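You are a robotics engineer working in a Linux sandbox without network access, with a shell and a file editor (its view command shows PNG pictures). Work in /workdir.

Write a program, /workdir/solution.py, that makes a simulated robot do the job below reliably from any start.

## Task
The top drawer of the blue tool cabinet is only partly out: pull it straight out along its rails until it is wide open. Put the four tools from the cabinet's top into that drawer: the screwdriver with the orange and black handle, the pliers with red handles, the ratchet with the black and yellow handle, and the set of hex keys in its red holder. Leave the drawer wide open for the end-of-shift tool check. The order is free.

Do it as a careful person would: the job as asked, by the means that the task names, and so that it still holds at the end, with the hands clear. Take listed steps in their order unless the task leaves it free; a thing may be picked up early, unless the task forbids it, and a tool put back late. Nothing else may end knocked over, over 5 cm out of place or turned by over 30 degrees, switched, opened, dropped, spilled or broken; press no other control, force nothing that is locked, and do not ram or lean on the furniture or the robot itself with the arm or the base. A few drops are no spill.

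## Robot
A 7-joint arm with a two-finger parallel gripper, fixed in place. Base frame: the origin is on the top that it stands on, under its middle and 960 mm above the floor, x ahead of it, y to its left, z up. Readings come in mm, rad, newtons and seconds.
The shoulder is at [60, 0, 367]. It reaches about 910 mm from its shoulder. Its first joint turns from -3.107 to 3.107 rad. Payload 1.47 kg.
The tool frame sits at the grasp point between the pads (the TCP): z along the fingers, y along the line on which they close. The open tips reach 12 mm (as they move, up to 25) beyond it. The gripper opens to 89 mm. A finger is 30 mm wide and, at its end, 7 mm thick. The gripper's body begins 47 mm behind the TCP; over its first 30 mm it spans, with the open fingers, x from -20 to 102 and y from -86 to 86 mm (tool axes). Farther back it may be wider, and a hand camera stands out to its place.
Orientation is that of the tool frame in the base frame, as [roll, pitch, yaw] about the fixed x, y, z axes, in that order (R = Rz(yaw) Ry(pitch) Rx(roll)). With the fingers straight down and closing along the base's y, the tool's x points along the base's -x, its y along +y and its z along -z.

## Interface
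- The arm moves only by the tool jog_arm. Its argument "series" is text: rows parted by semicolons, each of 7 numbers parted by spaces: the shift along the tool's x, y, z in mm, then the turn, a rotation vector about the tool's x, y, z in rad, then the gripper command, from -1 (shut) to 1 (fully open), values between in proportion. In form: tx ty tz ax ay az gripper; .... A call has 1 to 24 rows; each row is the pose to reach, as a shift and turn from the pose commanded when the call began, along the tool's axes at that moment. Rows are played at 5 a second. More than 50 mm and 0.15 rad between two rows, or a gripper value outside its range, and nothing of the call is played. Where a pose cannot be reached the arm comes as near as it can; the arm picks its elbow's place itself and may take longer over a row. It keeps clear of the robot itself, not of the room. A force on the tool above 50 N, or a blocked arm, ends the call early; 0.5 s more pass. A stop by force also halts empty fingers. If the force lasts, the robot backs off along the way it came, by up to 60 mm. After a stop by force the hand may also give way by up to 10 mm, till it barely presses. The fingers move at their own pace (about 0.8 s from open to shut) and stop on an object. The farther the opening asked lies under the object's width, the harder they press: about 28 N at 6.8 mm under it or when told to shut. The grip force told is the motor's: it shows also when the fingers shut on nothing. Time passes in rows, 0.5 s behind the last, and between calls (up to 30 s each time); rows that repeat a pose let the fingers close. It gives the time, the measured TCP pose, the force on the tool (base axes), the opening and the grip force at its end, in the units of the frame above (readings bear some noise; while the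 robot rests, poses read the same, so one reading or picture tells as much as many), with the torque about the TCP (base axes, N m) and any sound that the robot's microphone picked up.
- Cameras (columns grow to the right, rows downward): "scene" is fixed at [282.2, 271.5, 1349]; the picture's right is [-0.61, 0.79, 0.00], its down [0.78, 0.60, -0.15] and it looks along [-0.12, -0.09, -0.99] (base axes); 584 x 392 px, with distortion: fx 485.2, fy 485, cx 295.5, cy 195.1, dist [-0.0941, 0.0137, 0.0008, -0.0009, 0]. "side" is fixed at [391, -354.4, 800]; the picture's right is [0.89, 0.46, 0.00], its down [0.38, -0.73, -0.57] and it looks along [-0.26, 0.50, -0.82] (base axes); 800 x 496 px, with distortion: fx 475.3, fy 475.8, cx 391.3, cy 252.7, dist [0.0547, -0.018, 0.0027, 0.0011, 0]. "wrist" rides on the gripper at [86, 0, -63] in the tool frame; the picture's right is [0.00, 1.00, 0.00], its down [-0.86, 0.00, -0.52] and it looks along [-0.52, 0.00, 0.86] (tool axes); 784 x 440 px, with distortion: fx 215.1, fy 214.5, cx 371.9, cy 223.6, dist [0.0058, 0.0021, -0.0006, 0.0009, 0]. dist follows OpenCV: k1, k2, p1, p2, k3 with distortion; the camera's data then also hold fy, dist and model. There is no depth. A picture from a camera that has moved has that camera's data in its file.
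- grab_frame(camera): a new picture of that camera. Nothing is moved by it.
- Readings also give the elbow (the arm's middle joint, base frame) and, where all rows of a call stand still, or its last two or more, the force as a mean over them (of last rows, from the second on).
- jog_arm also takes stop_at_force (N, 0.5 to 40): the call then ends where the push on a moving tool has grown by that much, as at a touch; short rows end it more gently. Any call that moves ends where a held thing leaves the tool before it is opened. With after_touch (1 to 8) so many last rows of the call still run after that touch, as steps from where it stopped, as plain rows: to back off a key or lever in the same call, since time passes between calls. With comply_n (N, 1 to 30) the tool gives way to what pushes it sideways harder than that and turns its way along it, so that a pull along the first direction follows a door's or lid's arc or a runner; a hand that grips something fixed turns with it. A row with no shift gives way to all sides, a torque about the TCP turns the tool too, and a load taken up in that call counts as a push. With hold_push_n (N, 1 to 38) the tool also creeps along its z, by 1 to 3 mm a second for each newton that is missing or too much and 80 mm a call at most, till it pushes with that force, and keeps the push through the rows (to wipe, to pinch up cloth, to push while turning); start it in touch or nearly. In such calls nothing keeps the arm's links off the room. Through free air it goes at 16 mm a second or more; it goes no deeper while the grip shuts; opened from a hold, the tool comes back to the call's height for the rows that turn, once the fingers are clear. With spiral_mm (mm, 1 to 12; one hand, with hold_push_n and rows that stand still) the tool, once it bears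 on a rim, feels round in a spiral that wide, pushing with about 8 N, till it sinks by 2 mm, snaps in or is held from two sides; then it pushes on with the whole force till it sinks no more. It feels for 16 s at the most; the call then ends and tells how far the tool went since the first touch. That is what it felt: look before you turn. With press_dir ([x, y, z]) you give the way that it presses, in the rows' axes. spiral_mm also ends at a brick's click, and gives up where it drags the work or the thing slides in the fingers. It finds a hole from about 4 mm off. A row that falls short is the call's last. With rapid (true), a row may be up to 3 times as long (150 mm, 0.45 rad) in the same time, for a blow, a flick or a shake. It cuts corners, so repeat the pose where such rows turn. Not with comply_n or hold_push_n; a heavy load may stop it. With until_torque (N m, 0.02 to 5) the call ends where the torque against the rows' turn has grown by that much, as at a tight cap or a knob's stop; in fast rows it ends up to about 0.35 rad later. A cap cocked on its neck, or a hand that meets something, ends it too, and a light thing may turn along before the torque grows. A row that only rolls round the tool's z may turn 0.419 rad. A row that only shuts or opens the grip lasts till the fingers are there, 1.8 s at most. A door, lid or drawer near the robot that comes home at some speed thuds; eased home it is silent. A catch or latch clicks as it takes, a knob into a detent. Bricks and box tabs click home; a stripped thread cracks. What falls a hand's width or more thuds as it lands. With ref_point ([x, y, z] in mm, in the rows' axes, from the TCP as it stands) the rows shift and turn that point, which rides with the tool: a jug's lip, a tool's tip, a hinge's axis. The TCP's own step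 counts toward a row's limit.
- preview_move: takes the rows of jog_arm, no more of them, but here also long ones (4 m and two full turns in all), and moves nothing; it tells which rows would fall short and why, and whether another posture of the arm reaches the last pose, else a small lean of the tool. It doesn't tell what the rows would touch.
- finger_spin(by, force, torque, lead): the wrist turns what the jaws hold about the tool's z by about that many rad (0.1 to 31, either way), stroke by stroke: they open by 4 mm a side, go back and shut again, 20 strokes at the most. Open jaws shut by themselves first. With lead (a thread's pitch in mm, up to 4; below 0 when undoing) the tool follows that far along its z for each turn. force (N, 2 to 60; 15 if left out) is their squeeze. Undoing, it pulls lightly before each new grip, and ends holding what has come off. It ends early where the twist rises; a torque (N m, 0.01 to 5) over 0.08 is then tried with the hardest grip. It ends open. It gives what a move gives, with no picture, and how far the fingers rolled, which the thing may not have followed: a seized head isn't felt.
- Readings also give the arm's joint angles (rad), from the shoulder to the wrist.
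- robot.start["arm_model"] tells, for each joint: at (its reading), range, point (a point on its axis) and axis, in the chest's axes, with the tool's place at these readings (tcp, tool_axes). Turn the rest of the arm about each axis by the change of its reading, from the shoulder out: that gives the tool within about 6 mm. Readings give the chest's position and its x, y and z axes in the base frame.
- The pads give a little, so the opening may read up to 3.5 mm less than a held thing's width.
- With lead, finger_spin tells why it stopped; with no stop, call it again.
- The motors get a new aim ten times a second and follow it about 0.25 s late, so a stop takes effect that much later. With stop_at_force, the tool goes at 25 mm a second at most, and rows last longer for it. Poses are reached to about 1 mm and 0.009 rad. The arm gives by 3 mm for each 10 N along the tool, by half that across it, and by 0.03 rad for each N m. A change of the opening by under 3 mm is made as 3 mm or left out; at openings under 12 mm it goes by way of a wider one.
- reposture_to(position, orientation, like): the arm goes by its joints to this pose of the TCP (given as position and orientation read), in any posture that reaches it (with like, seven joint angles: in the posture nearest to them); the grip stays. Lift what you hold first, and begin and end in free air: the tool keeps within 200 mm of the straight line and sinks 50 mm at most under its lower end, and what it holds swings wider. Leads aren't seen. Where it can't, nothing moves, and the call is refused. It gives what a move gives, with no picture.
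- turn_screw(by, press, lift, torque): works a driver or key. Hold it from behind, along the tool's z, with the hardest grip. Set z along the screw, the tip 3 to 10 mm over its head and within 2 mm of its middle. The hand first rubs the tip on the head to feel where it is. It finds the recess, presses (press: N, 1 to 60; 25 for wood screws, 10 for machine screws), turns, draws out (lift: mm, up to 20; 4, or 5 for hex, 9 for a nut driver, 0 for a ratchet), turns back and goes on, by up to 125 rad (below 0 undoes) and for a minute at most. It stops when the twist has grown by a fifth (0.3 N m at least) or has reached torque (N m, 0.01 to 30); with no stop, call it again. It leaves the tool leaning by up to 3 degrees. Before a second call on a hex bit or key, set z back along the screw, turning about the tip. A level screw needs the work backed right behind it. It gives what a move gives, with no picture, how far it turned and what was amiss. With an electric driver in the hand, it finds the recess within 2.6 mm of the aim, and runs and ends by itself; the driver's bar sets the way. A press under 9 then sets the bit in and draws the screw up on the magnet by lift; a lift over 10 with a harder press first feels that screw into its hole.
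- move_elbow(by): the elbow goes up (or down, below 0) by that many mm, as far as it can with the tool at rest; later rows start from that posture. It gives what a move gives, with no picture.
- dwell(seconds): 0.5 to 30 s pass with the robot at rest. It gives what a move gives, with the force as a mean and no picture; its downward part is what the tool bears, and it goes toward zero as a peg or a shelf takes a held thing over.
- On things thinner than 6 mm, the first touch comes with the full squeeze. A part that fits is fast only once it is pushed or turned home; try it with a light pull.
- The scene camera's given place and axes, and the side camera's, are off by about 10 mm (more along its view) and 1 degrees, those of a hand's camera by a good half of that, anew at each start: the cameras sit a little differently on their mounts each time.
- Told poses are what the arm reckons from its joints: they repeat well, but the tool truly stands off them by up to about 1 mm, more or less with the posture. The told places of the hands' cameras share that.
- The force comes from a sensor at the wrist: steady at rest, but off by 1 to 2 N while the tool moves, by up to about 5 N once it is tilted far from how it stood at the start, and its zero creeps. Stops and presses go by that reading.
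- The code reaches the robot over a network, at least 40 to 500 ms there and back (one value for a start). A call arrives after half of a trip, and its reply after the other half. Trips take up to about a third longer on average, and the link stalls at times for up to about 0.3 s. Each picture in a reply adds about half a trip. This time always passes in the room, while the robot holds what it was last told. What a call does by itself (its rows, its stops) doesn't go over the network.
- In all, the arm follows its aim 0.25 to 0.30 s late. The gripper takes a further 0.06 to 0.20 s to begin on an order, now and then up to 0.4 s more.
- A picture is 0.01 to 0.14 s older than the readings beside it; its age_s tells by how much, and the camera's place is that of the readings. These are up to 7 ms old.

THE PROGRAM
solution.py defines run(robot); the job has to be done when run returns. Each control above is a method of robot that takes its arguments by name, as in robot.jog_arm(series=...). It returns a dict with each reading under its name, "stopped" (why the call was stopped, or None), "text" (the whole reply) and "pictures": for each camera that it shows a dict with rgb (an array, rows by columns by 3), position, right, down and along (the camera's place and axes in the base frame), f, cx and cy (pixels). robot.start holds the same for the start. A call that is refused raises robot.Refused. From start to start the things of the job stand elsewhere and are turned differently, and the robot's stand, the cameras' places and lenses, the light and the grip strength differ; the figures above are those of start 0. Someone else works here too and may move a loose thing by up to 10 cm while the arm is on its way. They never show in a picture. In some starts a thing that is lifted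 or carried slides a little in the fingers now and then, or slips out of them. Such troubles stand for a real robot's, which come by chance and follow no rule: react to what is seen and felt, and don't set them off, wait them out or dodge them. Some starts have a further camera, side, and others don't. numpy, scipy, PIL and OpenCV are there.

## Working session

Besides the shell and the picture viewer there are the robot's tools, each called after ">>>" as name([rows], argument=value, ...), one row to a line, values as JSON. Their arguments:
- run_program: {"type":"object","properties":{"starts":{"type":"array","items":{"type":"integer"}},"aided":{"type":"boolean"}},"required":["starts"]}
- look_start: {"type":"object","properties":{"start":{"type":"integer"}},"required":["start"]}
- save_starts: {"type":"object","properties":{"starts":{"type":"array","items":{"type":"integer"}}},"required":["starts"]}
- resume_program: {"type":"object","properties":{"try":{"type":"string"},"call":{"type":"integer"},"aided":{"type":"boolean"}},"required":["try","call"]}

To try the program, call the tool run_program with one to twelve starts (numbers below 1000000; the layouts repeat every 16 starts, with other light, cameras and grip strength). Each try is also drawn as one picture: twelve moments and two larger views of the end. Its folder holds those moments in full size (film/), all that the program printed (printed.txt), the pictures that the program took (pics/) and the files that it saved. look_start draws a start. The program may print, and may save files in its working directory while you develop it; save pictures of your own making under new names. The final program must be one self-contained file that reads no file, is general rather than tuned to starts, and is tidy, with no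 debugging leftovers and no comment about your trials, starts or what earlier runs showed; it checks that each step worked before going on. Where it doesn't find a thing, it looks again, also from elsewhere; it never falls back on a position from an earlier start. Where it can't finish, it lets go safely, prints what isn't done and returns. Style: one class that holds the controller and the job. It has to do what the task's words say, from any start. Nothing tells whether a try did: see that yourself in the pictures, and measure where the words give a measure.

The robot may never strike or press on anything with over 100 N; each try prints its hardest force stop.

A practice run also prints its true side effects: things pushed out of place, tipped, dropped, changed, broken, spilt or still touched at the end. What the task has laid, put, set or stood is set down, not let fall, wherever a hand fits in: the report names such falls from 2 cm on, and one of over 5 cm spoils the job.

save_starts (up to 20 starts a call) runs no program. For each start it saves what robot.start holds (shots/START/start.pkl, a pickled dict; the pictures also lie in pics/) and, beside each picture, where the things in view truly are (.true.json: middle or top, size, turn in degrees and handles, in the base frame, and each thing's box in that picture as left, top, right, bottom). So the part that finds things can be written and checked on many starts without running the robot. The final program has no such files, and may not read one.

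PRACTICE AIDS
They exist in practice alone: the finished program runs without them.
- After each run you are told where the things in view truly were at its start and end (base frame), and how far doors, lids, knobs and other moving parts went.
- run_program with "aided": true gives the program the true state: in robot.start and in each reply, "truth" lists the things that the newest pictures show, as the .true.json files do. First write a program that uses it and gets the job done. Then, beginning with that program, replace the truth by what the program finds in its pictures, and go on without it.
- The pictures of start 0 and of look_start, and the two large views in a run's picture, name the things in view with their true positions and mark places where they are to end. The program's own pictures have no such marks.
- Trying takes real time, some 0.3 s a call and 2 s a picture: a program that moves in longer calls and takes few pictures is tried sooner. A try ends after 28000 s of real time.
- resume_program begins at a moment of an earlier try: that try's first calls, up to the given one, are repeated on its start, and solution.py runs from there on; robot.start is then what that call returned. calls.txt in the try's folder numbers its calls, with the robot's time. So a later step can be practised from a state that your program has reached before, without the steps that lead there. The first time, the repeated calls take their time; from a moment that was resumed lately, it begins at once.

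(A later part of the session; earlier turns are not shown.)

```bash
cd /workdir && grep -v "see ratc\|see pliers\|see screw" runs/033_start15/log.txt | awk '/STOW/{p=($2=="hex")} p' | cut -c1-170 | tail -n +48 | head -95
```

```text
  154 dwel t283 [ 262 -335   70] q [-0.9  0.3 -0.1  2.5  0.1  0.3  0.5] F [-0.3  0.  -0.3] w 0.0 mean force: [-0.17, 0.01, -0.25]
  155 jog_ t284 [ 262 -335   70] q [-0.9  0.3 -0.1  2.5  0.1  0.3  0.5] F [-0.3  0.1 -0.2] w 18.1 mean force: [-0.18, 0.02, -0.26]
  156 jog_ t286 [ 261 -335  115] q [-0.9  0.2 -0.1  2.5  0.   0.4  0.5] F [-0.3  0.2  0. ] w 18.1 
  157 jog_ t288 [ 171 -400  201] q [-1.1  0.  -0.2  2.4  0.   0.7 -0.7] F [ 0.2  0.  -0.1] w 88.4 
  158 see hex keys/0 0.86 [ 260. -336.    0.] 82 err 1.7 -0.3 0.1 truez 14.0 tilt 0
STOW hex keys
  grasp hex keys [ 0.   0.  25.6] [0.   0.   3.14] open 63 twist -0.67 
  160 jog_ t293 [ 260 -336  124] q [-0.9  0.2 -0.1  2.5  0.   0.4  0.6] F [ 0.2  0.2 -0.1] w 88.4 
  161 see hex keys/0 0.86 [ 260. -336.    0.] 82 err 1.7 -0.3 0.1 truez 14.0 tilt 0
  grasp hex keys [ 0.   0.  25.6] [0.   0.   3.14] open 63 twist -0.67 
  163 jog_ t295 [ 259 -336  125] q [-0.9  0.2 -0.1  2.5  0.1  0.5  0.6] F [-0.1 -0.1  0. ] w 63.6 mean force: [-0.02, 0.0, -0.07]
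  164 jog_ t296 [ 260 -337   71] q [-1.   0.3 -0.1  2.5  0.1  0.3  0.6] F [0.2 0.  0.3] w 63.6 
  165 jog_ t299 [ 260 -336   25] q [-1.   0.5 -0.   2.5  0.1  0.2  0.6] F [ 0.2  0.3 -0.1] w 63.6 
  166 jog_ t300 [ 260 -336   26] q [-1.   0.5 -0.   2.5  0.1  0.2  0.6] F [0.1 0.2 0.9] w 35.9 mean force: [0.03, 0.23, 0.37]
  168 jog_ t302 [ 259 -335   70] q [-1.   0.3 -0.1  2.5  0.1  0.3  0.6] F [-0.1  0.4 -1.9] w 35.9 
  169 jog_ t303 [ 261 -335   71] q [-1.   0.3 -0.   2.5  0.1  0.3  0.5] F [-0.2  0.  -1.7] w 35.9 
  170 jog_ t308 [ 506 -136  -38] q [-0.2  0.8 -0.   2.1  0.2  0.2  1.2] F [ 0.  -0.2 -1.7] w 35.9 
  171 jog_ t309 [ 519 -114  -36] q [-0.2  0.8 -0.   2.1  0.2  0.2  1.2] F [ 0.3 -0.3 -1.9] w 35.9 
  172 jog_ t311 [ 517 -114  -67] q [-0.2  0.9 -0.   2.1  0.1  0.2  1.2] F [ 0.1  0.2 -1.7] w 35.9 stopped in row 5: TOUCH
  174 jog_ t313 [ 518 -114  -22] q [-0.2  0.8 -0.   2.1  0.1  0.2  1.2] F [-0.1  0.1 -2.1] w 35.9 
  175 jog_ t316 [ 450 -335  -36] q [-0.7  0.9 -0.   1.9  0.1  0.3  0.8] F [-0.1  0.  -1.8] w 35.9 
  176 jog_ t318 [ 451 -335  -68] q [-0.7  1.  -0.   1.9  0.1  0.3  0.8] F [ 0.1  0.3 -2. ] w 35.9 stopped in row 6: TOUCH
  178 jog_ t320 [ 449 -334  -23] q [-0.7  0.8 -0.   2.   0.1  0.3  0.8] F [ 0.   0.1 -2.1] w 35.9 
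  179 jog_ t323 [ 448 -114  -37] q [-0.2  0.7 -0.   2.4  0.2  0.   1.1] F [0.  0.1 0.1] w 0.0 stopped in row 9: the held thing left the tool; the commanded pose is now th
Looking again: a move ended early (stopped in row 9: the held thing left the tool; the commanded pose is now the measured one).
  180 dwel t324 [ 448 -115  -37] q [-0.2  0.7 -0.   2.4  0.2  0.   1.1] F [0.1 0.  0. ] w 0.0 mean force: [-0.06, 0.14, 0.05]
  181 jog_ t326 [ 448 -115  -37] q [-0.2  0.7 -0.   2.4  0.2  0.   1.1] F [-0.1  0.1  0. ] w 18.1 mean force: [-0.05, 0.13, 0.03]
  182 jog_ t327 [ 448 -114    9] q [-0.2  0.6 -0.1  2.4  0.2  0.1  1.1] F [ 0.   0.1 -0.2] w 18.1 
  183 jog_ t329 [ 448 -114  120] q [-0.1  0.2 -0.2  2.5  0.1  0.4  1.2] F [-0.2 -0.3 -0.2] w 18.1 
  184 jog_ t332 [ -19 -391  201] q [-0.8 -0.  -1.   2.5 -0.1  0.7  1. ] F [-0.3  0.  -0.4] w 88.8 
  185 repo t334 [ -18 -391  201] q [-1.3 -0.  -0.4  2.5 -0.   0.7  1. ] F [-0.1  0.   0.1] w 88.8 
  187 jog_ t339 [ 211 -330  140] q [-1.   0.  -0.2  2.6  0.   0.5  0.2] F [ 0.1  0.1 -0.3] w 88.8 
  189 jog_ t344 [ 501 -319  129] q [-0.6  0.5 -0.   1.9  0.   0.7  0.9] F [-0.1  0.2  0. ] w 88.8 
  190 see hex keys/0 0.82 [ 448. -130. -108.] 90 err 1.9 0.6 0.1 truez -94.0 tilt 0
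STOW hex keys
  grasp hex keys [ 0.   0.  25.6] [0.   0.   3.14] open 63 twist -1.25 
  192 jog_ t353 [ 448 -131   61] q [-0.3  0.4  0.   2.5 -0.   0.3  1.2] F [-0.1 -0.1 -0.1] w 88.8 
  193 see hex keys/0 0.85 [ 450. -131. -108.] 90 err 0.9 -1.4 0.1 truez -94.0 tilt 0
  grasp hex keys [ 0.  -0.  25.6] [0.   0.   3.14] open 63 twist -1.24 
  195 jog_ t355 [ 447 -131   60] q [-0.3  0.4  0.   2.5 -0.   0.3  1.2] F [0.  0.1 0.1] w 62.8 mean force: [0.15, -0.03, 0.03]
  196 jog_ t356 [ 452 -132  -38] q [-0.3  0.7  0.   2.3 -0.1  0.1  1.3] F [-0.1  0.   0.4] w 62.8 
  197 jog_ t359 [ 450 -131  -82] q [-0.3  0.9  0.   2.3 -0.  -0.   1.3] F [-0.2 -0.1  0.2] w 62.8 
  198 jog_ t361 [ 450 -131  -82] q [-0.3  0.9  0.   2.3 -0.  -0.   1.3] F [ 0.  -0.8  0. ] w 35.9 mean force: [-0.3, 0.03, 0.21]
slide hex keys True
  200 jog_ t363 [ 450 -130  -79] q [-0.3  0.9  0.   2.3 -0.  -0.   1.3] F [-0.3 -0.1 -1.9] w 35.9 
  201 jog_ t366 [ 449 -200  -79] q [-0.5  0.9  0.   2.2 -0.1  0.1  1.2] F [-0.1  0.  -1.8] w 35.9 
  202 jog_ t367 [ 450 -201  -81] q [-0.5  0.9  0.   2.2 -0.1  0.1  1.2] F [-0.1 -0.1 -2.1] w 35.9 
  203 jog_ t368 [ 450 -201  -81] q [-0.5  0.9  0.   2.2 -0.1  0.1  1.2] F [-0.3 -0.2 -0.2] w 54.4 mean force: [-0.18, -0.1, -0.69]
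  204 jog_ t370 [ 449 -200  -37] q [-0.5  0.8  0.   2.2 -0.1  0.1  1.1] F [-0.4  0.2 -0.5] w 54.4 
  205 jog_ t371 [ 448 -201  120] q [-0.6  0.3  0.1  2.4 -0.1  0.5  1.1] F [0.  0.1 0.2] w 54.4 
  206 jog_ t374 [  96 -415  220] q [-1.1 -0.  -0.4  2.4 -0.   0.8  0.1] F [-0.7 -0.2  0.1] w 88.8 
  207 repo t375 [  96 -415  220] q [-1.1 -0.  -0.4  2.4 -0.   0.8  0.1] F [-0.2  0.1 -0.2] w 88.8 
  209 jog_ t379 [ 171 -400  201] q [-1.   0.  -0.3  2.4  0.   0.7 -0.8] F [-0.2 -0.3  0. ] w 88.8 
  210 repo t381 [ 171 -400  201] q [-1.   0.  -0.3  2.4  0.   0.7 -0.8] F [ 0.  -0.1  0. ] w 88.8 
  212 jog_ t385 [ 501 -319  130] q [-0.4  0.5 -0.2  1.9  0.1  0.7  0.8] F [-0.3 -0.2 -0.3] w 88.8 
  213 see hex keys/0 0.83 [ 450. -200. -108.] 90 err 1.9 -0.6 0.1 truez -94.0 tilt 0
  213 see hex keys/1 0.41 [ 607. -153. -108.] -94 err 49.3 -158.5 176.1 truez -94.0 tilt 0
STOW hex keys
  grasp hex keys [ 0.  -0.  25.6] [0.   0.   3.14] open 63 twist -1.09 
  215 jog_ t394 [ 449 -200   60] q [-0.3  0.5 -0.1  2.3  0.2  0.3  0.9] F [-0.2  0.   0. ] w 88.8 
  216 see hex keys/0 0.85 [ 451. -200. -108.] 90 err 1.9 -1.6 0.1 truez -94.0 tilt 0
  grasp hex keys [ 0.   0.  25.6] [0.   0.   3.14] open 63 twist -1.09 
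  218 jog_ t397 [ 449 -200   60] q [-0.3  0.5 -0.2  2.3  0.2  0.3  1. ] F [-0.1 -0.2 -0.1] w 62.8 mean force: [-0.22, -0.21, 0.0]
  219 jog_ t398 [ 451 -200  -38] q [-0.4  0.8 -0.   2.2  0.2  0.1  0.9] F [ 0.  -0.6 -0.2] w 62.8 
  220 jog_ t400 [ 451 -200  -82] q [-0.4  0.9 -0.   2.2  0.2  0.1  0.9] F [-0.2  0.  -0.2] w 62.8 
  221 jog_ t402 [ 450 -200  -82] q [-0.4  0.9 -0.   2.2  0.2  0.1  0.9] F [ 0.   0.2 -0.3] w 35.9 mean force: [-0.31, 0.02, 0.02]
slide hex keys True
  223 jog_ t404 [ 450 -200  -80] q [-0.4  0.9 -0.   2.2  0.2  0.1  0.9] F [ 0.   0.  -1.8] w 35.9 
  224 jog_ t406 [ 466 -164  -78] q [-0.3  0.9 -0.   2.2  0.3  0.1  1. ] F [-0.3 -0.4 -1.9] w 35.9 
  225 jog_ t407 [ 466 -164  -81] q [-0.3  0.9 -0.   2.2  0.3  0.1  1. ] F [-0.4 -0.1 -2. ] w 35.9 
  226 jog_ t409 [ 466 -164  -81] q [-0.3  0.9 -0.   2.2  0.3  0.1  1. ] F [ 0.   0.  -0.3] w 54.4 mean force: [-0.1, -0.1, -0.66]
  227 jog_ t410 [ 466 -163  -36] q [-0.3  0.8 -0.   2.2  0.3  0.1  1. ] F [-0.1 -0.1 -0.1] w 54.4 
  228 jog_ t411 [ 466 -163  120] q [-0.1  0.3 -0.2  2.4  0.1  0.5  1.1] F [ 0.1 -0.2  0. ] w 54.4 
  229 jog_ t414 [ 170 -399  202] q [-0.7  0.  -0.6  2.4  0.   0.7 -0.7] F [-0.2  0.   0.3] w 88.8 
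  230 repo t416 [ 170 -399  202] q [-0.7  0.  -0.6  2.4  0.   0.7 -0.7] F [0.  0.2 0. ] w 88.8 
  232 jog_ t422 [ -19 -391  200] q [-1.  -0.  -0.8  2.5 -0.   0.7  1. ] F [-0.2 -0.4 -0.1] w 88.8 
  233 repo t423 [ -19 -391  200] q [-1.3 -0.  -0.5  2.5 -0.   0.7  1. ] F [-0.2  0.  -0.1] w 88.8 
  235 jog_ t430 [ 500 -321  132] q [-0.7  0.5  0.1  1.9 -0.1  0.7  1. ] F [0.  0.  0.1] w 88.8 
  236 see hex keys/0 0.81 [ 466. -163. -108.] 90 err 1.9 -0.5 0.1 truez -94.0 tilt 0
  236 see hex keys/1 0.40 [ 607. -154. -108.] -94 err 11.3 -141.5 176.1 truez -94.0 tilt 0
STOW hex keys
  grasp hex keys [ 0.   0.  25.6] [0.   0.   3.14] open 63 twist -1.19 
  238 jog_ t439 [ 467 -162   60] q [-0.4  0.5  0.1  2.3 -0.1  0.3  1.3] F [-0.1  0.  -0.2] w 88.8 
  239 see hex keys/0 0.85 [ 466. -164. -108.] 90 err 0.9 -0.5 0.1 truez -94.0 tilt 0
  grasp hex keys [ 0.   0.  25.6] [0.   0.   3.14] open 63 twist -1.18 
  241 jog_ t442 [ 468 -162   60] q [-0.4  0.5  0.1  2.3 -0.1  0.3  1.2] F [ 0.1  0.  -0.3] w 62.8 mean force: [0.04, 0.05, 0.01]
  242 jog_ t444 [ 467 -164  -37] q [-0.4  0.8  0.   2.2 -0.1  0.1  1.3] F [ 0.3  0.2 -0.1] w 62.8 
  243 jog_ t446 [ 466 -164  -82] q [-0.4  0.9  0.   2.2 -0.1  0.1  1.3] F [ 0.   0.1 -0.2] w 62.8 
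  244 jog_ t448 [ 467 -164  -82] q [-0.4  0.9  0.   2.2 -0.1  0.1  1.3] F [-0.2  0.2  0.2] w 35.9 mean force: [-0.12, 0.14, 0.31]
slide hex keys True
  246 jog_ t449 [ 466 -164  -81] q [-0.4  0.9  0.   2.2 -0.1  0.1  1.3] F [-0.1 -0.1 -2.1] w 35.9 
  247 jog_ t452 [ 467 -204  -78] q [-0.5  0.9  0.   2.1 -0.1  0.1  1.2] F [-0.1  0.2 -1.9] w 35.9 
  248 jog_ t453 [ 466 -204  -81] q [-0.5  0.9  0.   2.1 -0.1  0.1  1.2] F [-0.1 -0.1 -2.2] w 35.9 
  249 jog_ t454 [ 467 -204  -81] q [-0.5  0.9  0.   2.1 -0.1  0.1  1.2] F [-0.1  0.  -0.1] w 54.4 mean force: [-0.06, 0.01, -0.61]
  250 jog_ t455 [ 466 -204  -37] q [-0.5  0.8  0.   2.2 -0.1  0.2  1.2] F [-0.3  0.4 -0.4] w 54.4 
```

```bash
cd /workdir && for r in runs/032_start11 runs/032_start7 runs/033_start8 runs/033_start10 runs/033_start14; do echo $r; grep -B6 "^slide" $r/log.txt | cut -c1-150 | grep -v "see " | tail -n 12; done
```

```text
runs/032_start11
  grasp ratchet [37.  -0.  26.3] [-0.  0.  0.] open 40 twist 0.38 
  77 jog_ t190 [ 233 -225  123] q [-0.7 -0.1 -0.3  2.9 -0.1  0.4 -0.3] F [-0.1 -0.1 -0.3] w 39.6 mean force: [-0.1, -0.15, -0.17]
  78 jog_ t192 [ 233 -224   72] q [-0.6  0.1 -0.2  2.9  0.2  0.1 -0.5] F [ 0.2 -0.4 -0.2] w 39.6 
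  79 jog_ t194 [ 231 -224   25] q [-0.9  0.4  0.1  2.8  0.3 -0.1 -0.6] F [-0.3 -0.5  0. ] w 39.6 
  81 jog_ t196 [ 231 -224   26] q [-0.9  0.4  0.1  2.8  0.3 -0.1 -0.6] F [-0.3  0.   0. ] w 15.6 mean force: [-0.15, -0.18, 0.14]
slide ratchet True
runs/032_start7
  grasp pliers [-4.3 -5.7 28.8] [-0.05  0.3   3.14] open 70 twist -0.65 
  71 jog_ t145 [316 -83 126] q [-0.5 -0.   0.1  2.7  0.2  0.7  0.4] F [-0.1  0.2 -0.1] w 70.7 mean force: [-0.08, 0.15, -0.16]
  72 jog_ t146 [216 -50  72] q [-0.4 -0.   0.1  3.1  0.3  0.4  0.3] F [ 0.3  0.2 -0.5] w 70.7 
  73 jog_ t148 [206 -40  29] q [-0.5  0.3  0.2  3.   0.6  0.2  0.1] F [-0.1  0.  -0.2] w 70.7 
  75 jog_ t151 [206 -40  29] q [-0.5  0.3  0.2  3.   0.6  0.2  0.1] F [ 0.1 -0.3  1.3] w 49.9 mean force: [-0.06, -0.27, 0.64]
slide pliers True
runs/033_start8
  grasp hex keys [ 2.8 -0.  29.7] [-0.    0.45 -0.  ] open 53 twist 1.39 
  89 jog_ t207 [311 -99 124] q [-0.  -0.  -0.1  2.7 -0.6  0.7 -0.5] F [-0.2 -0.1  0.4] w 52.7 mean force: [-0.18, -0.15, 0.42]
  90 jog_ t208 [207 -59  70] q [-0.   0.  -0.1  3.  -0.9  0.5 -0.2] F [-0.6 -0.3  0. ] w 52.7 
  91 jog_ t211 [195 -74  29] q [-0.   0.3 -0.2  2.9 -1.3  0.3  0.2] F [-0.3 -0.1  0.5] w 52.7 
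  93 jog_ t213 [195 -74  30] q [-0.   0.3 -0.2  2.9 -1.3  0.3  0.2] F [ 0.  -0.1  0.8] w 35.9 mean force: [-0.08, -0.18, 0.77]
slide hex keys True
runs/033_start10
  27 jog_ t56 [274 166 125] q [ 0.6 -0.2  0.1  2.9 -0.   0.4  1.3] F [ 0.2 -0.3  0. ] w 76.8 mean force: [0.13, -0.17, -0.14]
  28 jog_ t57 [217 123  70] q [ 0.5 -0.   0.1  3.1 -0.2  0.1  1.4] F [ 0.3 -0.5 -0.1] w 76.8 
  29 jog_ t60 [217 120  25] q [ 0.9  0.4 -0.4  3.  -0.6 -0.2  1.7] F [-0.1 -0.3  0. ] w 76.8 
  31 jog_ t62 [217 120  25] q [ 0.9  0.4 -0.4  3.  -0.6 -0.2  1.7] F [ 1.5 -1.2  5.8] w 51.3 mean force: [0.26, -0.48, 1.38]
slide pliers True
--
  grasp hex keys [-30.    5.   25.6] [0.   0.   3.14] open 57 twist 0.25 
  129 jog_ t233 [ 233 -205  124] q [-0.5 -0.2 -0.4  3.  -0.2  0.4 -0.1] F [0.9 0.2 0. ] w 56.8 mean force: [0.79, 0.12, -0.02]
  130 jog_ t234 [ 206 -172   71] q [-0.6  0.  -0.2  3.1  0.3  0.  -0.5] F [ 1.1  0.  -0.2] w 56.8 
  131 jog_ t237 [ 206 -172   25] q [-1.1  0.4  0.4  3.   0.7 -0.3 -0.8] F [1.  0.1 0.2] w 56.8 
  133 jog_ t239 [ 206 -172   25] q [-1.1  0.4  0.4  3.   0.7 -0.3 -0.8] F [ 0.5 -0.6 -0.4] w 36.0 mean force: [0.76, 0.06, 0.64]
slide hex keys True
runs/033_start14
  grasp pliers [ 0.   0.  23.9] [0.   0.   3.14] open 76 twist 0.39 
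  148 jog_ t316 [ 252 -189  124] q [-0.8 -0.2 -0.   3.  -0.   0.4 -0.4] F [-0.3 -0.3  0.1] w 76.8 mean force: [-0.13, -0.31, 0.04]
  149 jog_ t317 [ 218 -155   69] q [-0.8  0.   0.   3.1  0.   0.  -0.4] F [-0.2 -0.5 -0.3] w 76.8 
  150 jog_ t320 [ 217 -154   24] q [-0.8  0.4  0.   3.   0.  -0.2 -0.4] F [ 0.1 -0.2 -0.1] w 76.8 
  152 jog_ t323 [ 216 -154   24] q [-0.8  0.4  0.   3.   0.  -0.2 -0.4] F [ 0.2 -0.2 -0.1] w 51.6 mean force: [-0.07, -0.12, 1.2]
slide pliers True
```

```bash
cd /workdir; wc dev/main.py dev/probe.py; cat dev/main.py | sed -n 1,420p
```

```text
  957  5708 46982 dev/main.py
   71   435  4176 dev/probe.py
 1028  6143 51158 total
"""Pull the tool cabinet's top drawer wide open and lay the four tools from the cabinet's top into it.

Lengths are in mm and angles in rad. A pose is a 4 x 4 matrix, in the base frame unless said otherwise.
The cabinet's frame has its origin on the mat, at the middle of the top's front edge, with x along that
edge and y the way the drawer opens. A tool's frame has its origin on the surface under the tool's
middle, with x toward its working end.
"""
import functools
import itertools
from collections import namedtuple

import cv2
import numpy as np
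from scipy.ndimage import maximum_filter1d
from scipy.optimize import least_squares
from scipy.spatial.transform import Rotation

# The cabinet.
TOP_HALF, TOP_DEPTH = 340.0, 460.0
RIM_WIDTH, RIM_Z = 8.0, 10.0
DRAWER_HALF, DRAWER_FLOOR_Z, DRAWER_FRONT_Z = 288.0, -108.0, -30.0
FRONT_THICKNESS, HANDLE_DEPTH = 15.0, 39.0
WIDE_OPEN = 370.0

# The robot.
SHOULDER = np.array([60.0, 0.0, 0.0])
STAND = (-137, -137, 60), (137, 212, 1000)
STAND_FOOT = (-110, -110, 0), (110, 110, 60)
FULLY_OPEN = 88.8
MAX_TWIST = 2.1
WRIST_BACK, LEAST_WRIST_REACH = 300.0, 208.0

# The tools, made of round bars (colour, x0, y0, x1, y1, width, low z, high z).
# A tool stays level in a grip within `leeway` of its `balance` point; `max_roll` limits the hand's lean across it.
Shape = namedtuple("Shape", "name middle_z balance leeway max_roll bars")


def pliers(spread):
    """The pliers, with each handle swung out about the joint by that angle."""
    joint, handles = 50, []
    for side in 1, -1:
        bends = joint + (np.array([-87, -35, 16]) - joint + side * np.array([20j, 21j, 14j])) / np.exp(1j * side * spread)
        handles += [("red", a.real, a.imag, b.real, b.imag, 15, 0, 17) for a, b in zip(bends, bends[1:])]
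    return Shape("pliers", 8, 0, 12, 0.07, (*handles, ("steel", 28, 0, 84, 0, 23 + 40 * spread, 2, 14)))


HEX_KEYS = Shape("hex keys", 18, 0, 30, 0.3, (
    ("red", -52, 15.5, 52, 15.5, 6, 0, 28), ("red", -52, -15.5, 52, -15.5, 6, 0, 28),
    ("yellow", -48, -8, 33, -8, 8, 14, 24), ("steel", -48, 4, 15, 4, 15, 14, 22)))
TIPPED_HEX_KEYS = Shape("hex keys", 20, 0, 20, 0.2, (("red", -52, 0, 52, 0, 31, 0, 36),))
SCREWDRIVER = Shape("screwdriver", 15, -42, 24, 0.4, (
    ("orange", -100, 0, -82, 0, 31, 1, 29), ("black", -82, 0, -24, 0, 33, 0, 31), ("orange", -24, 0, 0, 0, 26, 2, 28),
    ("streak", 0, 0, 88, 0, 6, 12, 18), ("black", 88, 0, 100, 0, 6, 12, 18)))
RATCHET = Shape("ratchet", 13, 37, 8, 0.3, (
    ("yellow", -100, 0, -81, 0, 28, 1, 26), ("black", -81, 0, -21, 0, 29, 0, 27), ("yellow", -21, 0, 4, 0, 24, 2, 24),
    ("steel", 4, 0, 68, 0, 14, 7, 17), ("steel", 68, 0, 99, 0, 32, 3, 25)))
SHAPES = (HEX_KEYS, TIPPED_HEX_KEYS, SCREWDRIVER, RATCHET, *map(pliers, (0, 0.085, 0.17, 0.26)))
NAMES = tuple(dict.fromkeys(shape.name for shape in SHAPES))
WIDEST_GRIP = 52.0
COLOURS = ("red", "orange", "yellow", "steel", "streak")
FOUND_SCORE, NEAR_SCORE, HALF_HIDDEN_SCORE = 0.48, 0.38, 0.25

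# The job. Views are hand poses (x, y, z, yaw) in the cabinet's frame; places are (x, distance behind the drawer's front).
LIFT = 45.0
LANE_X = 135.0
PLACES = ((135, 95), (135, 165), (-85, 95), (-85, 165), (135, 235), (-85, 235), (135, 130), (-85, 130), (25, 270))
MAX_TRIES = 10
TOP_VIEWS = ((215, -215, 220, 0), (200, -140, 200, 1.0), (190, -330, 200, -1.2), (130, -100, 140, 0.2),
             (130, -350, 140, -0.2))
DRAWER_VIEWS = ((120, 190, 130, 0), (130, 200, 120, 1.3), (-20, 240, 120, 1.6), (150, 90, 130, -0.8))

Sighting = namedtuple("Sighting", "shape place score")
Spot = namedtuple("Spot", "frame width height central")
Grasp = namedtuple("Grasp", "hand opening width tool_in_hand balanced")


class Trouble(Exception):
    """A step of the job didn't work."""


def pose(position=(0, 0, 0), turn=(0, 0, 0)):
    """The pose at a position, turned by roll, pitch and yaw."""
    matrix = np.eye(4)
    matrix[:3, :3] = Rotation.from_euler("xyz", turn).as_matrix()
    matrix[:3, 3] = position
    return matrix


def flat(x=0.0, y=0.0, z=0.0, yaw=0.0):
    return pose((x, y, z), (0, 0, yaw))


def fingers_down(x, y, z, yaw):
    return pose((x, y, z), (np.pi, 0, yaw))


def raised(frame, height):
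    return flat(z=height) @ frame


def backed(hand, length=LIFT):
    """The hand drawn back along its fingers."""
    return hand @ flat(z=-length)


def moved(frame, points):
    return np.asarray(points, float) @ frame[:3, :3].T + frame[:3, 3]


def inverse(frame):
    return np.linalg.inv(frame)


def distance(a, b):
    return np.linalg.norm(a[:3, 3] - b[:3, 3])


def wrap(angle):
    return (angle + np.pi) % (2 * np.pi) - np.pi


def heading(frame):
    return np.arctan2(frame[1, 0], frame[0, 0])


def bearing(frame):
    return np.arctan2(frame[1, 3] - SHOULDER[1], frame[0, 3] - SHOULDER[0])


def twist(hand):
    """How far the hand's camera side is turned from pointing away from the arm's base."""
    return wrap(heading(hand) - bearing(hand))


def reach(frame):
    return np.linalg.norm((frame[:3, 3] - SHOULDER)[:2])


def easy(hand):
    """Whether the arm holds a pose without winding up its wrist or swinging its elbow aside."""
    return abs(twist(hand)) < MAX_TWIST and reach(backed(hand, WRIST_BACK)) > LEAST_WRIST_REACH


def drawn_out(hand, radius):
    """The same pose, shifted away from the arm's base until it is at least that far from it."""
    shift = max(0.0, radius - reach(hand))
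    return flat(shift * np.cos(bearing(hand)), shift * np.sin(bearing(hand))) @ hand


def at_least(hand, z):
    """The same pose, raised until it is at least that high."""
    return raised(hand, max(0.0, z - hand[2, 3]))


def viewpoint(hand):
    """A pose in free air from which the hand camera sees what the fingers are to go down on."""
    return drawn_out(at_least(raised(backed(hand), 100 - LIFT), 60), 270)


def shifts(*lengths):
    """Level shifts by these lengths in all directions."""
    return [flat(length * np.cos(angle), length * np.sin(angle))
            for length in lengths for angle in np.arange(16) * np.pi / 8]


def lattice(xs, ys, zs):
    return np.array(list(itertools.product(xs, ys, zs)), float)


def tip_reach(opening):
    """How far the fingertips stand out beyond the TCP."""
    return np.interp(opening, (0, 18, 31, 44, 58, 71, 89), (24.5, 25.3, 25.0, 23.7, 21.6, 18.5, 12.3))


@functools.cache
def hand_outline(opening):
    """Points on the fingers, the gripper's body and its camera, in the hand's frame."""
    parts = [lattice([-62], [-17, 0, 17], [-80, -125]), lattice([72, 88, 104], [-18, 0, 18], [-52, -100])]
    for back, thickness in (0, 0), (0, 7), (10, 9), (20, 12), (35, 20), (47, 26), (58, 31), (70, 37), (82, 42):
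        side = opening / 2 + thickness
        parts.append(lattice(np.linspace(-15, 15, 5), [-side, side], [tip_reach(opening) - back]))
    for back, half in (47, 25), (62, 29), (77, 33), (100, 38), (130, 38):
        parts.append(lattice([-half, half], np.linspace(-42, 42, 7), [-back]))
        parts.append(lattice([-15, 0, 15], [-52, 52], [-back]))
    return np.vstack(parts)


def bars(shape):
    """For each bar of a tool: its colour, its frame, and the corners of its box in that frame."""
    for colour, x0, y0, x1, y1, width, low, high in shape.bars:
        yield (colour, flat(x0, y0, 0, np.arctan2(y1 - y0, x1 - x0)),
               np.array([0, -width / 2, low]), np.array([np.hypot(x1 - x0, y1 - y0), width / 2, high]))


def tool_outline(shape):
    """Points on a tool, in its own frame."""
    return np.vstack([moved(frame, lattice(np.linspace(0, high[0], 12), [low[1], high[1]], [low[2], high[2]]))
                      for _, frame, low, high in bars(shape)])


def pinch_spots(shape):
    """Where to pinch a tool, across all of it or across one bar at its side."""
    outline = tool_outline(shape)
    central = shape.balance + shape.leeway * np.linspace(-1, 1, 5)
    others = np.arange(outline[:, 0].min() + 5, outline[:, 0].max(), 15)
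    for x in *central, *others[abs(others - shape.balance) > shape.leeway]:
        _, half_width, height = np.abs(outline[abs(outline[:, 0] - x) < 15]).max(0)
        yield Spot(flat(x), 2 * half_width, height, x in central)
    for _, frame, _, (length, half_width, height) in bars(shape):
        if abs(frame[1, 3]) > half_width:
            yield Spot(frame @ flat(length / 2), 2 * half_width, height, False)


def sweep(path, points):
    """Where points that ride with the hand get to along a path."""
    return np.vstack([moved(hand, points) for hand in path])


def box(frame, low, high, margin):
    return inverse(frame), np.subtract(low, margin), np.add(high, margin)


def clearance(points, boxes):
    """The least gap between points and boxes; below zero where a point lies inside one."""
    gaps = []
    for into_box, low, high in boxes:
        local = moved(into_box, points)
        gaps.append(np.maximum(low - local, local - high).max(-1).min())
    return min(gaps, default=np.inf)


def passes(points, shift, boxes):
    """Whether points can be shifted without getting into boxes, or deeper into them than they are."""
    path = [flat(*share * shift[:3, 3]) for share in np.linspace(0, 1, 20)]
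    return clearance(sweep(path, points), boxes) > min(0.0, clearance(points, boxes)) - 0.5


def camera_pose(picture):
    frame = pose(picture["position"])
    frame[:3, :3] = np.column_stack([picture["right"], picture["down"], picture["along"]])
    return frame


def rectify(picture, image, camera, frame, xs, ys):
    """An image laid out like the picture, resampled on the grid xs, ys of a frame's plane; NaN where unseen."""
    grid = np.stack([*np.meshgrid(xs, ys), np.zeros((len(ys), len(xs)))], -1)
    x, y, z = np.moveaxis(moved(inverse(camera) @ frame, grid), -1, 0)
    x, y = x / np.maximum(z, 1), y / np.maximum(z, 1)
    k1, k2, p1, p2, k3 = picture.get("dist", np.zeros(5))
    r2 = x * x + y * y
    radial = 1 + k1 * r2 + k2 * r2 ** 2 + k3 * r2 ** 3
    u = picture["cx"] + picture["f"] * (x * radial + 2 * p1 * x * y + p2 * (r2 + 2 * x * x))
    v = picture["cy"] + picture.get("fy", picture["f"]) * (y * radial + 2 * p2 * x * y + p1 * (r2 + 2 * y * y))
    outside = (z < 1) | (np.sqrt(r2) > 0.65 * np.hypot(*image.shape[:2]) / picture["f"])
    u[outside] = v[outside] = -10
    return cv2.remap(image.astype(np.float32), u.astype(np.float32), v.astype(np.float32), cv2.INTER_LINEAR,
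                     borderValue=(np.nan,) * 4)


def blueness(rgb):
    red, _, blue = np.moveaxis(rgb.astype(np.float32), -1, 0)
    return np.clip((blue - red) / (blue + 40) - 0.1, 0, 1)


def guess_cabinet(picture):
    """The cabinet's rough pose: where its blue rim and drawer front fit best round the robot's stand."""
    step = 4
    span = np.arange(-1000, 1001, step)
    view = np.nan_to_num(rectify(picture, blueness(picture["rgb"]), camera_pose(picture), flat(z=RIM_Z), span, span))
    lines = cv2.morphologyEx(view, cv2.MORPH_TOPHAT, np.ones((9, 9)))
    lines = cv2.GaussianBlur(np.clip(lines / 0.15, 0, 1), (0, 0), 1.5)
    half, depth, mid = int((TOP_HALF - RIM_WIDTH / 2) / step), int((TOP_DEPTH - RIM_WIDTH) / step), len(span) // 2
    rows, cols = np.ogrid[mid:mid + depth, mid - half:mid + half]
    best, cabinet = -1, None
    for degrees in range(360):
        turned = cv2.warpAffine(lines, cv2.getRotationMatrix2D((mid, mid), degrees, 1), lines.shape)
        across, along = cv2.blur(turned, (2 * half, 1)), cv2.blur(turned, (1, depth))
        front = maximum_filter1d(across[:, cols[0]], 80, axis=0)[rows[:, 0] + 52]
        score = (across[rows, cols] + across[rows - depth, cols] + 0.5 * front
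                 + along[rows - depth // 2, cols - half] + along[rows - depth // 2, cols + half])
        if score.max() > best:
            row, col = np.unravel_index(score.argmax(), score.shape)
            best = score.max()
            cabinet = flat(yaw=np.radians(degrees)) @ flat((col - half) * step, row * step + RIM_WIDTH / 2)
    return cabinet


def blue_edge(picture, camera, frame, half_length, low, high, stripe):
    """Points of a frame's plane at which the first (0) or last (-1) blue stripe between y = low and high ends."""
    xs, ys = np.arange(-half_length, half_length, 8.0), np.arange(low, high, 0.5)
    rgb = picture["rgb"].astype(np.float32)
    paint = (rgb[..., 2] - rgb[..., 0]) * (blueness(rgb) > 0)
    points = []
    for x, profile in zip(xs, rectify(picture, paint, camera, frame, xs, ys).T):
        blue = np.flatnonzero(profile > 25)
        if len(blue):
            near = np.nan_to_num(profile) * (np.abs(ys - ys[blue[stripe]]) < 30)
            end = np.flatnonzero(near > 0.45 * near.max())[-1]
            if end + 8 < len(ys) and np.isfinite(profile[end + 8]):
                points.append((x, ys[end], 0))
    return np.reshape(points, (-1, 3))


def fit_rim(pictures, cabinet):
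    """Fit the cabinet's pose and the hand camera's mounting error to the rim in hand pictures.

    Returns both, or None where the pictures don't show enough of the rim.
    """
    sides = [(flat(0, 0, RIM_Z), TOP_HALF), (flat(0, -TOP_DEPTH, RIM_Z, np.pi), TOP_HALF),
             (flat(TOP_HALF, -TOP_DEPTH / 2, RIM_Z, -np.pi / 2), TOP_DEPTH / 2),
             (flat(-TOP_HALF, -TOP_DEPTH / 2, RIM_Z, np.pi / 2), TOP_DEPTH / 2)]
    likely_error = np.array([200, 200, 0.2, 5, 5, 8, 0.01, 0.01, 0.01])

    def unpack(values):
        return cabinet @ flat(values[0], values[1], 0, values[2]), pose(values[3:6], values[6:])

    def misses(values):
        fitted, mount = unpack(values)
        for told, side, rays in edges:
            camera = inverse(fitted @ side) @ told @ mount
            turned = rays @ camera[:3, :3].T
            yield (camera[1, 3] - camera[2, 3] * turned[:, 1] / turned[:, 2]) * turned[:, 2] ** 2

    def residuals(values):
        return np.concatenate([*misses(values), 2 * values / likely_error])

    best = np.zeros(9)
    for band in 60, 20, 12:
        fitted, mount = unpack(best)
        edges = []
        for picture, (side, half_length) in itertools.product(pictures, sides):
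            camera = camera_pose(picture) @ mount
            if (inverse(fitted @ side) @ camera)[1, 3] < 0:
                points = blue_edge(picture, camera, fitted @ side, half_length - 10, -band, band, 0)
                rays = moved(inverse(camera) @ fitted @ side, points)
                edges.append((camera_pose(picture), side, rays / np.linalg.norm(rays, axis=1, keepdims=True)))
        best = least_squares(residuals, best, x_scale=likely_error, loss="soft_l1", f_scale=band / 20).x
    fits = [np.sum(np.abs(miss) < 2) for miss in misses(best)]
    seen_sides = sum(sum(n for n, edge in zip(fits, edges) if edge[1] is side) > 25 for side, _ in sides)
    return unpack(best) if seen_sides >= 3 and np.all(np.abs(best) < 3.5 * likely_error) else None


def ramp(value, low, high):
    return np.clip((value - low) / (high - low), 0, 1)


def colour_shares(rgb, step):
    """How much each pixel of a view of a dark surface, at step mm a pixel, belongs to each of COLOURS.

    A streak is a thin rod, which mirrors either the lamps or the dark.
    """
    seen = np.isfinite(rgb[..., 0])
    hsv = cv2.cvtColor(np.nan_to_num(rgb) / 255, cv2.COLOR_RGB2HSV)
    hue, saturation, value = (hsv[..., 0] + 90) % 360 - 90, hsv[..., 1], hsv[..., 2]
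    ground = np.median(value[seen]) if seen.any() else 1.0
    vivid = ramp(saturation * value, 0.08, 0.18) * ramp(saturation, 0.12, 0.24)
    red = vivid * ramp(hue, -35, -20) * ramp(hue, 18, 9)
    orange = vivid * ramp(hue, 8, 16) * ramp(hue, 43, 34)
    yellow = vivid * ramp(hue, 32, 41) * ramp(hue, 85, 70)
    orange = np.maximum(orange, yellow * ramp(value, 0.93, 0.99) * ramp(hue, 58, 48))
    plain = 1 - np.maximum.reduce([red, orange, yellow])
    around = cv2.medianBlur((255 * value).astype(np.uint8), 21 // step) / 255
    streak = plain * np.maximum(ramp(value - around, 0.05, 0.2), ramp(1 - value / (around + 0.01), 0.2, 0.5))
    return np.dstack([red, orange, yellow, plain * ramp(value, ground + 0.08, ground + 0.3), streak]).astype(np.float32)


def cast(points, eye, z):
    """Where the rays from an eye through points meet the level plane at z."""
    return (eye + (points - eye) * (eye[2] - z) / (eye[2] - points[:, 2:]))[:, :2]


def template(shape, eye):
    """Weights at 1 mm a pixel for a tool as seen from a point in its frame, drawn on the plane through its middle.

    They reward each bar's colour where the bar shows and punish that colour close by.
    """
    mid = 144
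    labels = np.full((2 * mid + 1, 2 * mid + 1), -1, np.int16)
    for z, (index, (_, frame, low, high)) in itertools.product(np.arange(0.5, 37), enumerate(bars(shape))):
        if low[2] < z < high[2]:
            half = high[1] * np.sqrt(1 - ((2 * z - low[2] - high[2]) / (high[2] - low[2])) ** 2)
            corners = moved(frame, [(0, -half, z), (high[0], -half, z), (high[0], half, z), (0, half, z)])
            cv2.fillConvexPoly(labels, np.round(cast(corners, eye, shape.middle_z) + mid).astype(np.int32), index)
    weights = np.zeros((*labels.shape, len(COLOURS)), np.float32)
    coloured = [(bar[0], labels == index) for index, bar in enumerate(shape.bars) if bar[0] in COLOURS]
    for colour, mask in coloured:
        alike = np.any([other for name, other in coloured if name == colour], axis=0)
        near = cv2.distanceTransform((~mask).astype(np.uint8), cv2.DIST_L2, 3) < 12
        near &= cv2.distanceTransform((~alike).astype(np.uint8), cv2.DIST_L2, 3) > 2
        weights[..., COLOURS.index(colour)] += mask / max(mask.sum(), 1) - near / max(near.sum(), 1)
    return weights / len(coloured)


def match(picture, camera, shape, weights, frame, half_size, step, angles, known):
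    """The best sighting of a tool, leaving out known ones, with its middle within half_size of a frame under it."""
    used = weights.any(axis=(0, 1))
    weights = cv2.GaussianBlur(weights[..., used], (0, 0), step / 2)[::step, ::step] * step ** 2
    mid = len(weights) // 2
    xs, ys = (step * np.arange(-(int(half / step) + mid), int(half / step) + mid + 1) for half in half_size)
    view = rectify(picture, picture["rgb"], camera, raised(frame, shape.middle_z), xs, ys)
    shares = colour_shares(view, step)[..., used].copy()
    for other in known:
        outline = moved(inverse(frame) @ other.place, 1.15 * tool_outline(other.shape))
        pixels = (cast(outline, (inverse(frame) @ camera)[:3, 3], shape.middle_z) - (xs[0], ys[0])) / step
        cv2.fillConvexPoly(shares, cv2.convexHull(pixels.astype(np.int32)), 0)
    best = Sighting(shape, frame, -1.0)
    for angle in angles:
        turned = cv2.warpAffine(weights, cv2.getRotationMatrix2D((mid, mid), -np.degrees(angle), 1), weights.shape[:2])
        _, score, _, (col, row) = cv2.minMaxLoc(cv2.matchTemplate(shares, turned, cv2.TM_CCORR))
        if score > best.score:
            best = Sighting(shape, frame @ flat(xs[col + mid], ys[row + mid], 0, angle), score)
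    return best


def refine(picture, camera, shape, place, known=()):
    """The best sighting of a tool close to a place."""
    weights = template(shape, (inverse(place) @ camera)[:3, 3])
    return match(picture, camera, shape, weights, place, (30, 12), 1, np.radians(np.arange(-6, 7)), known)
```

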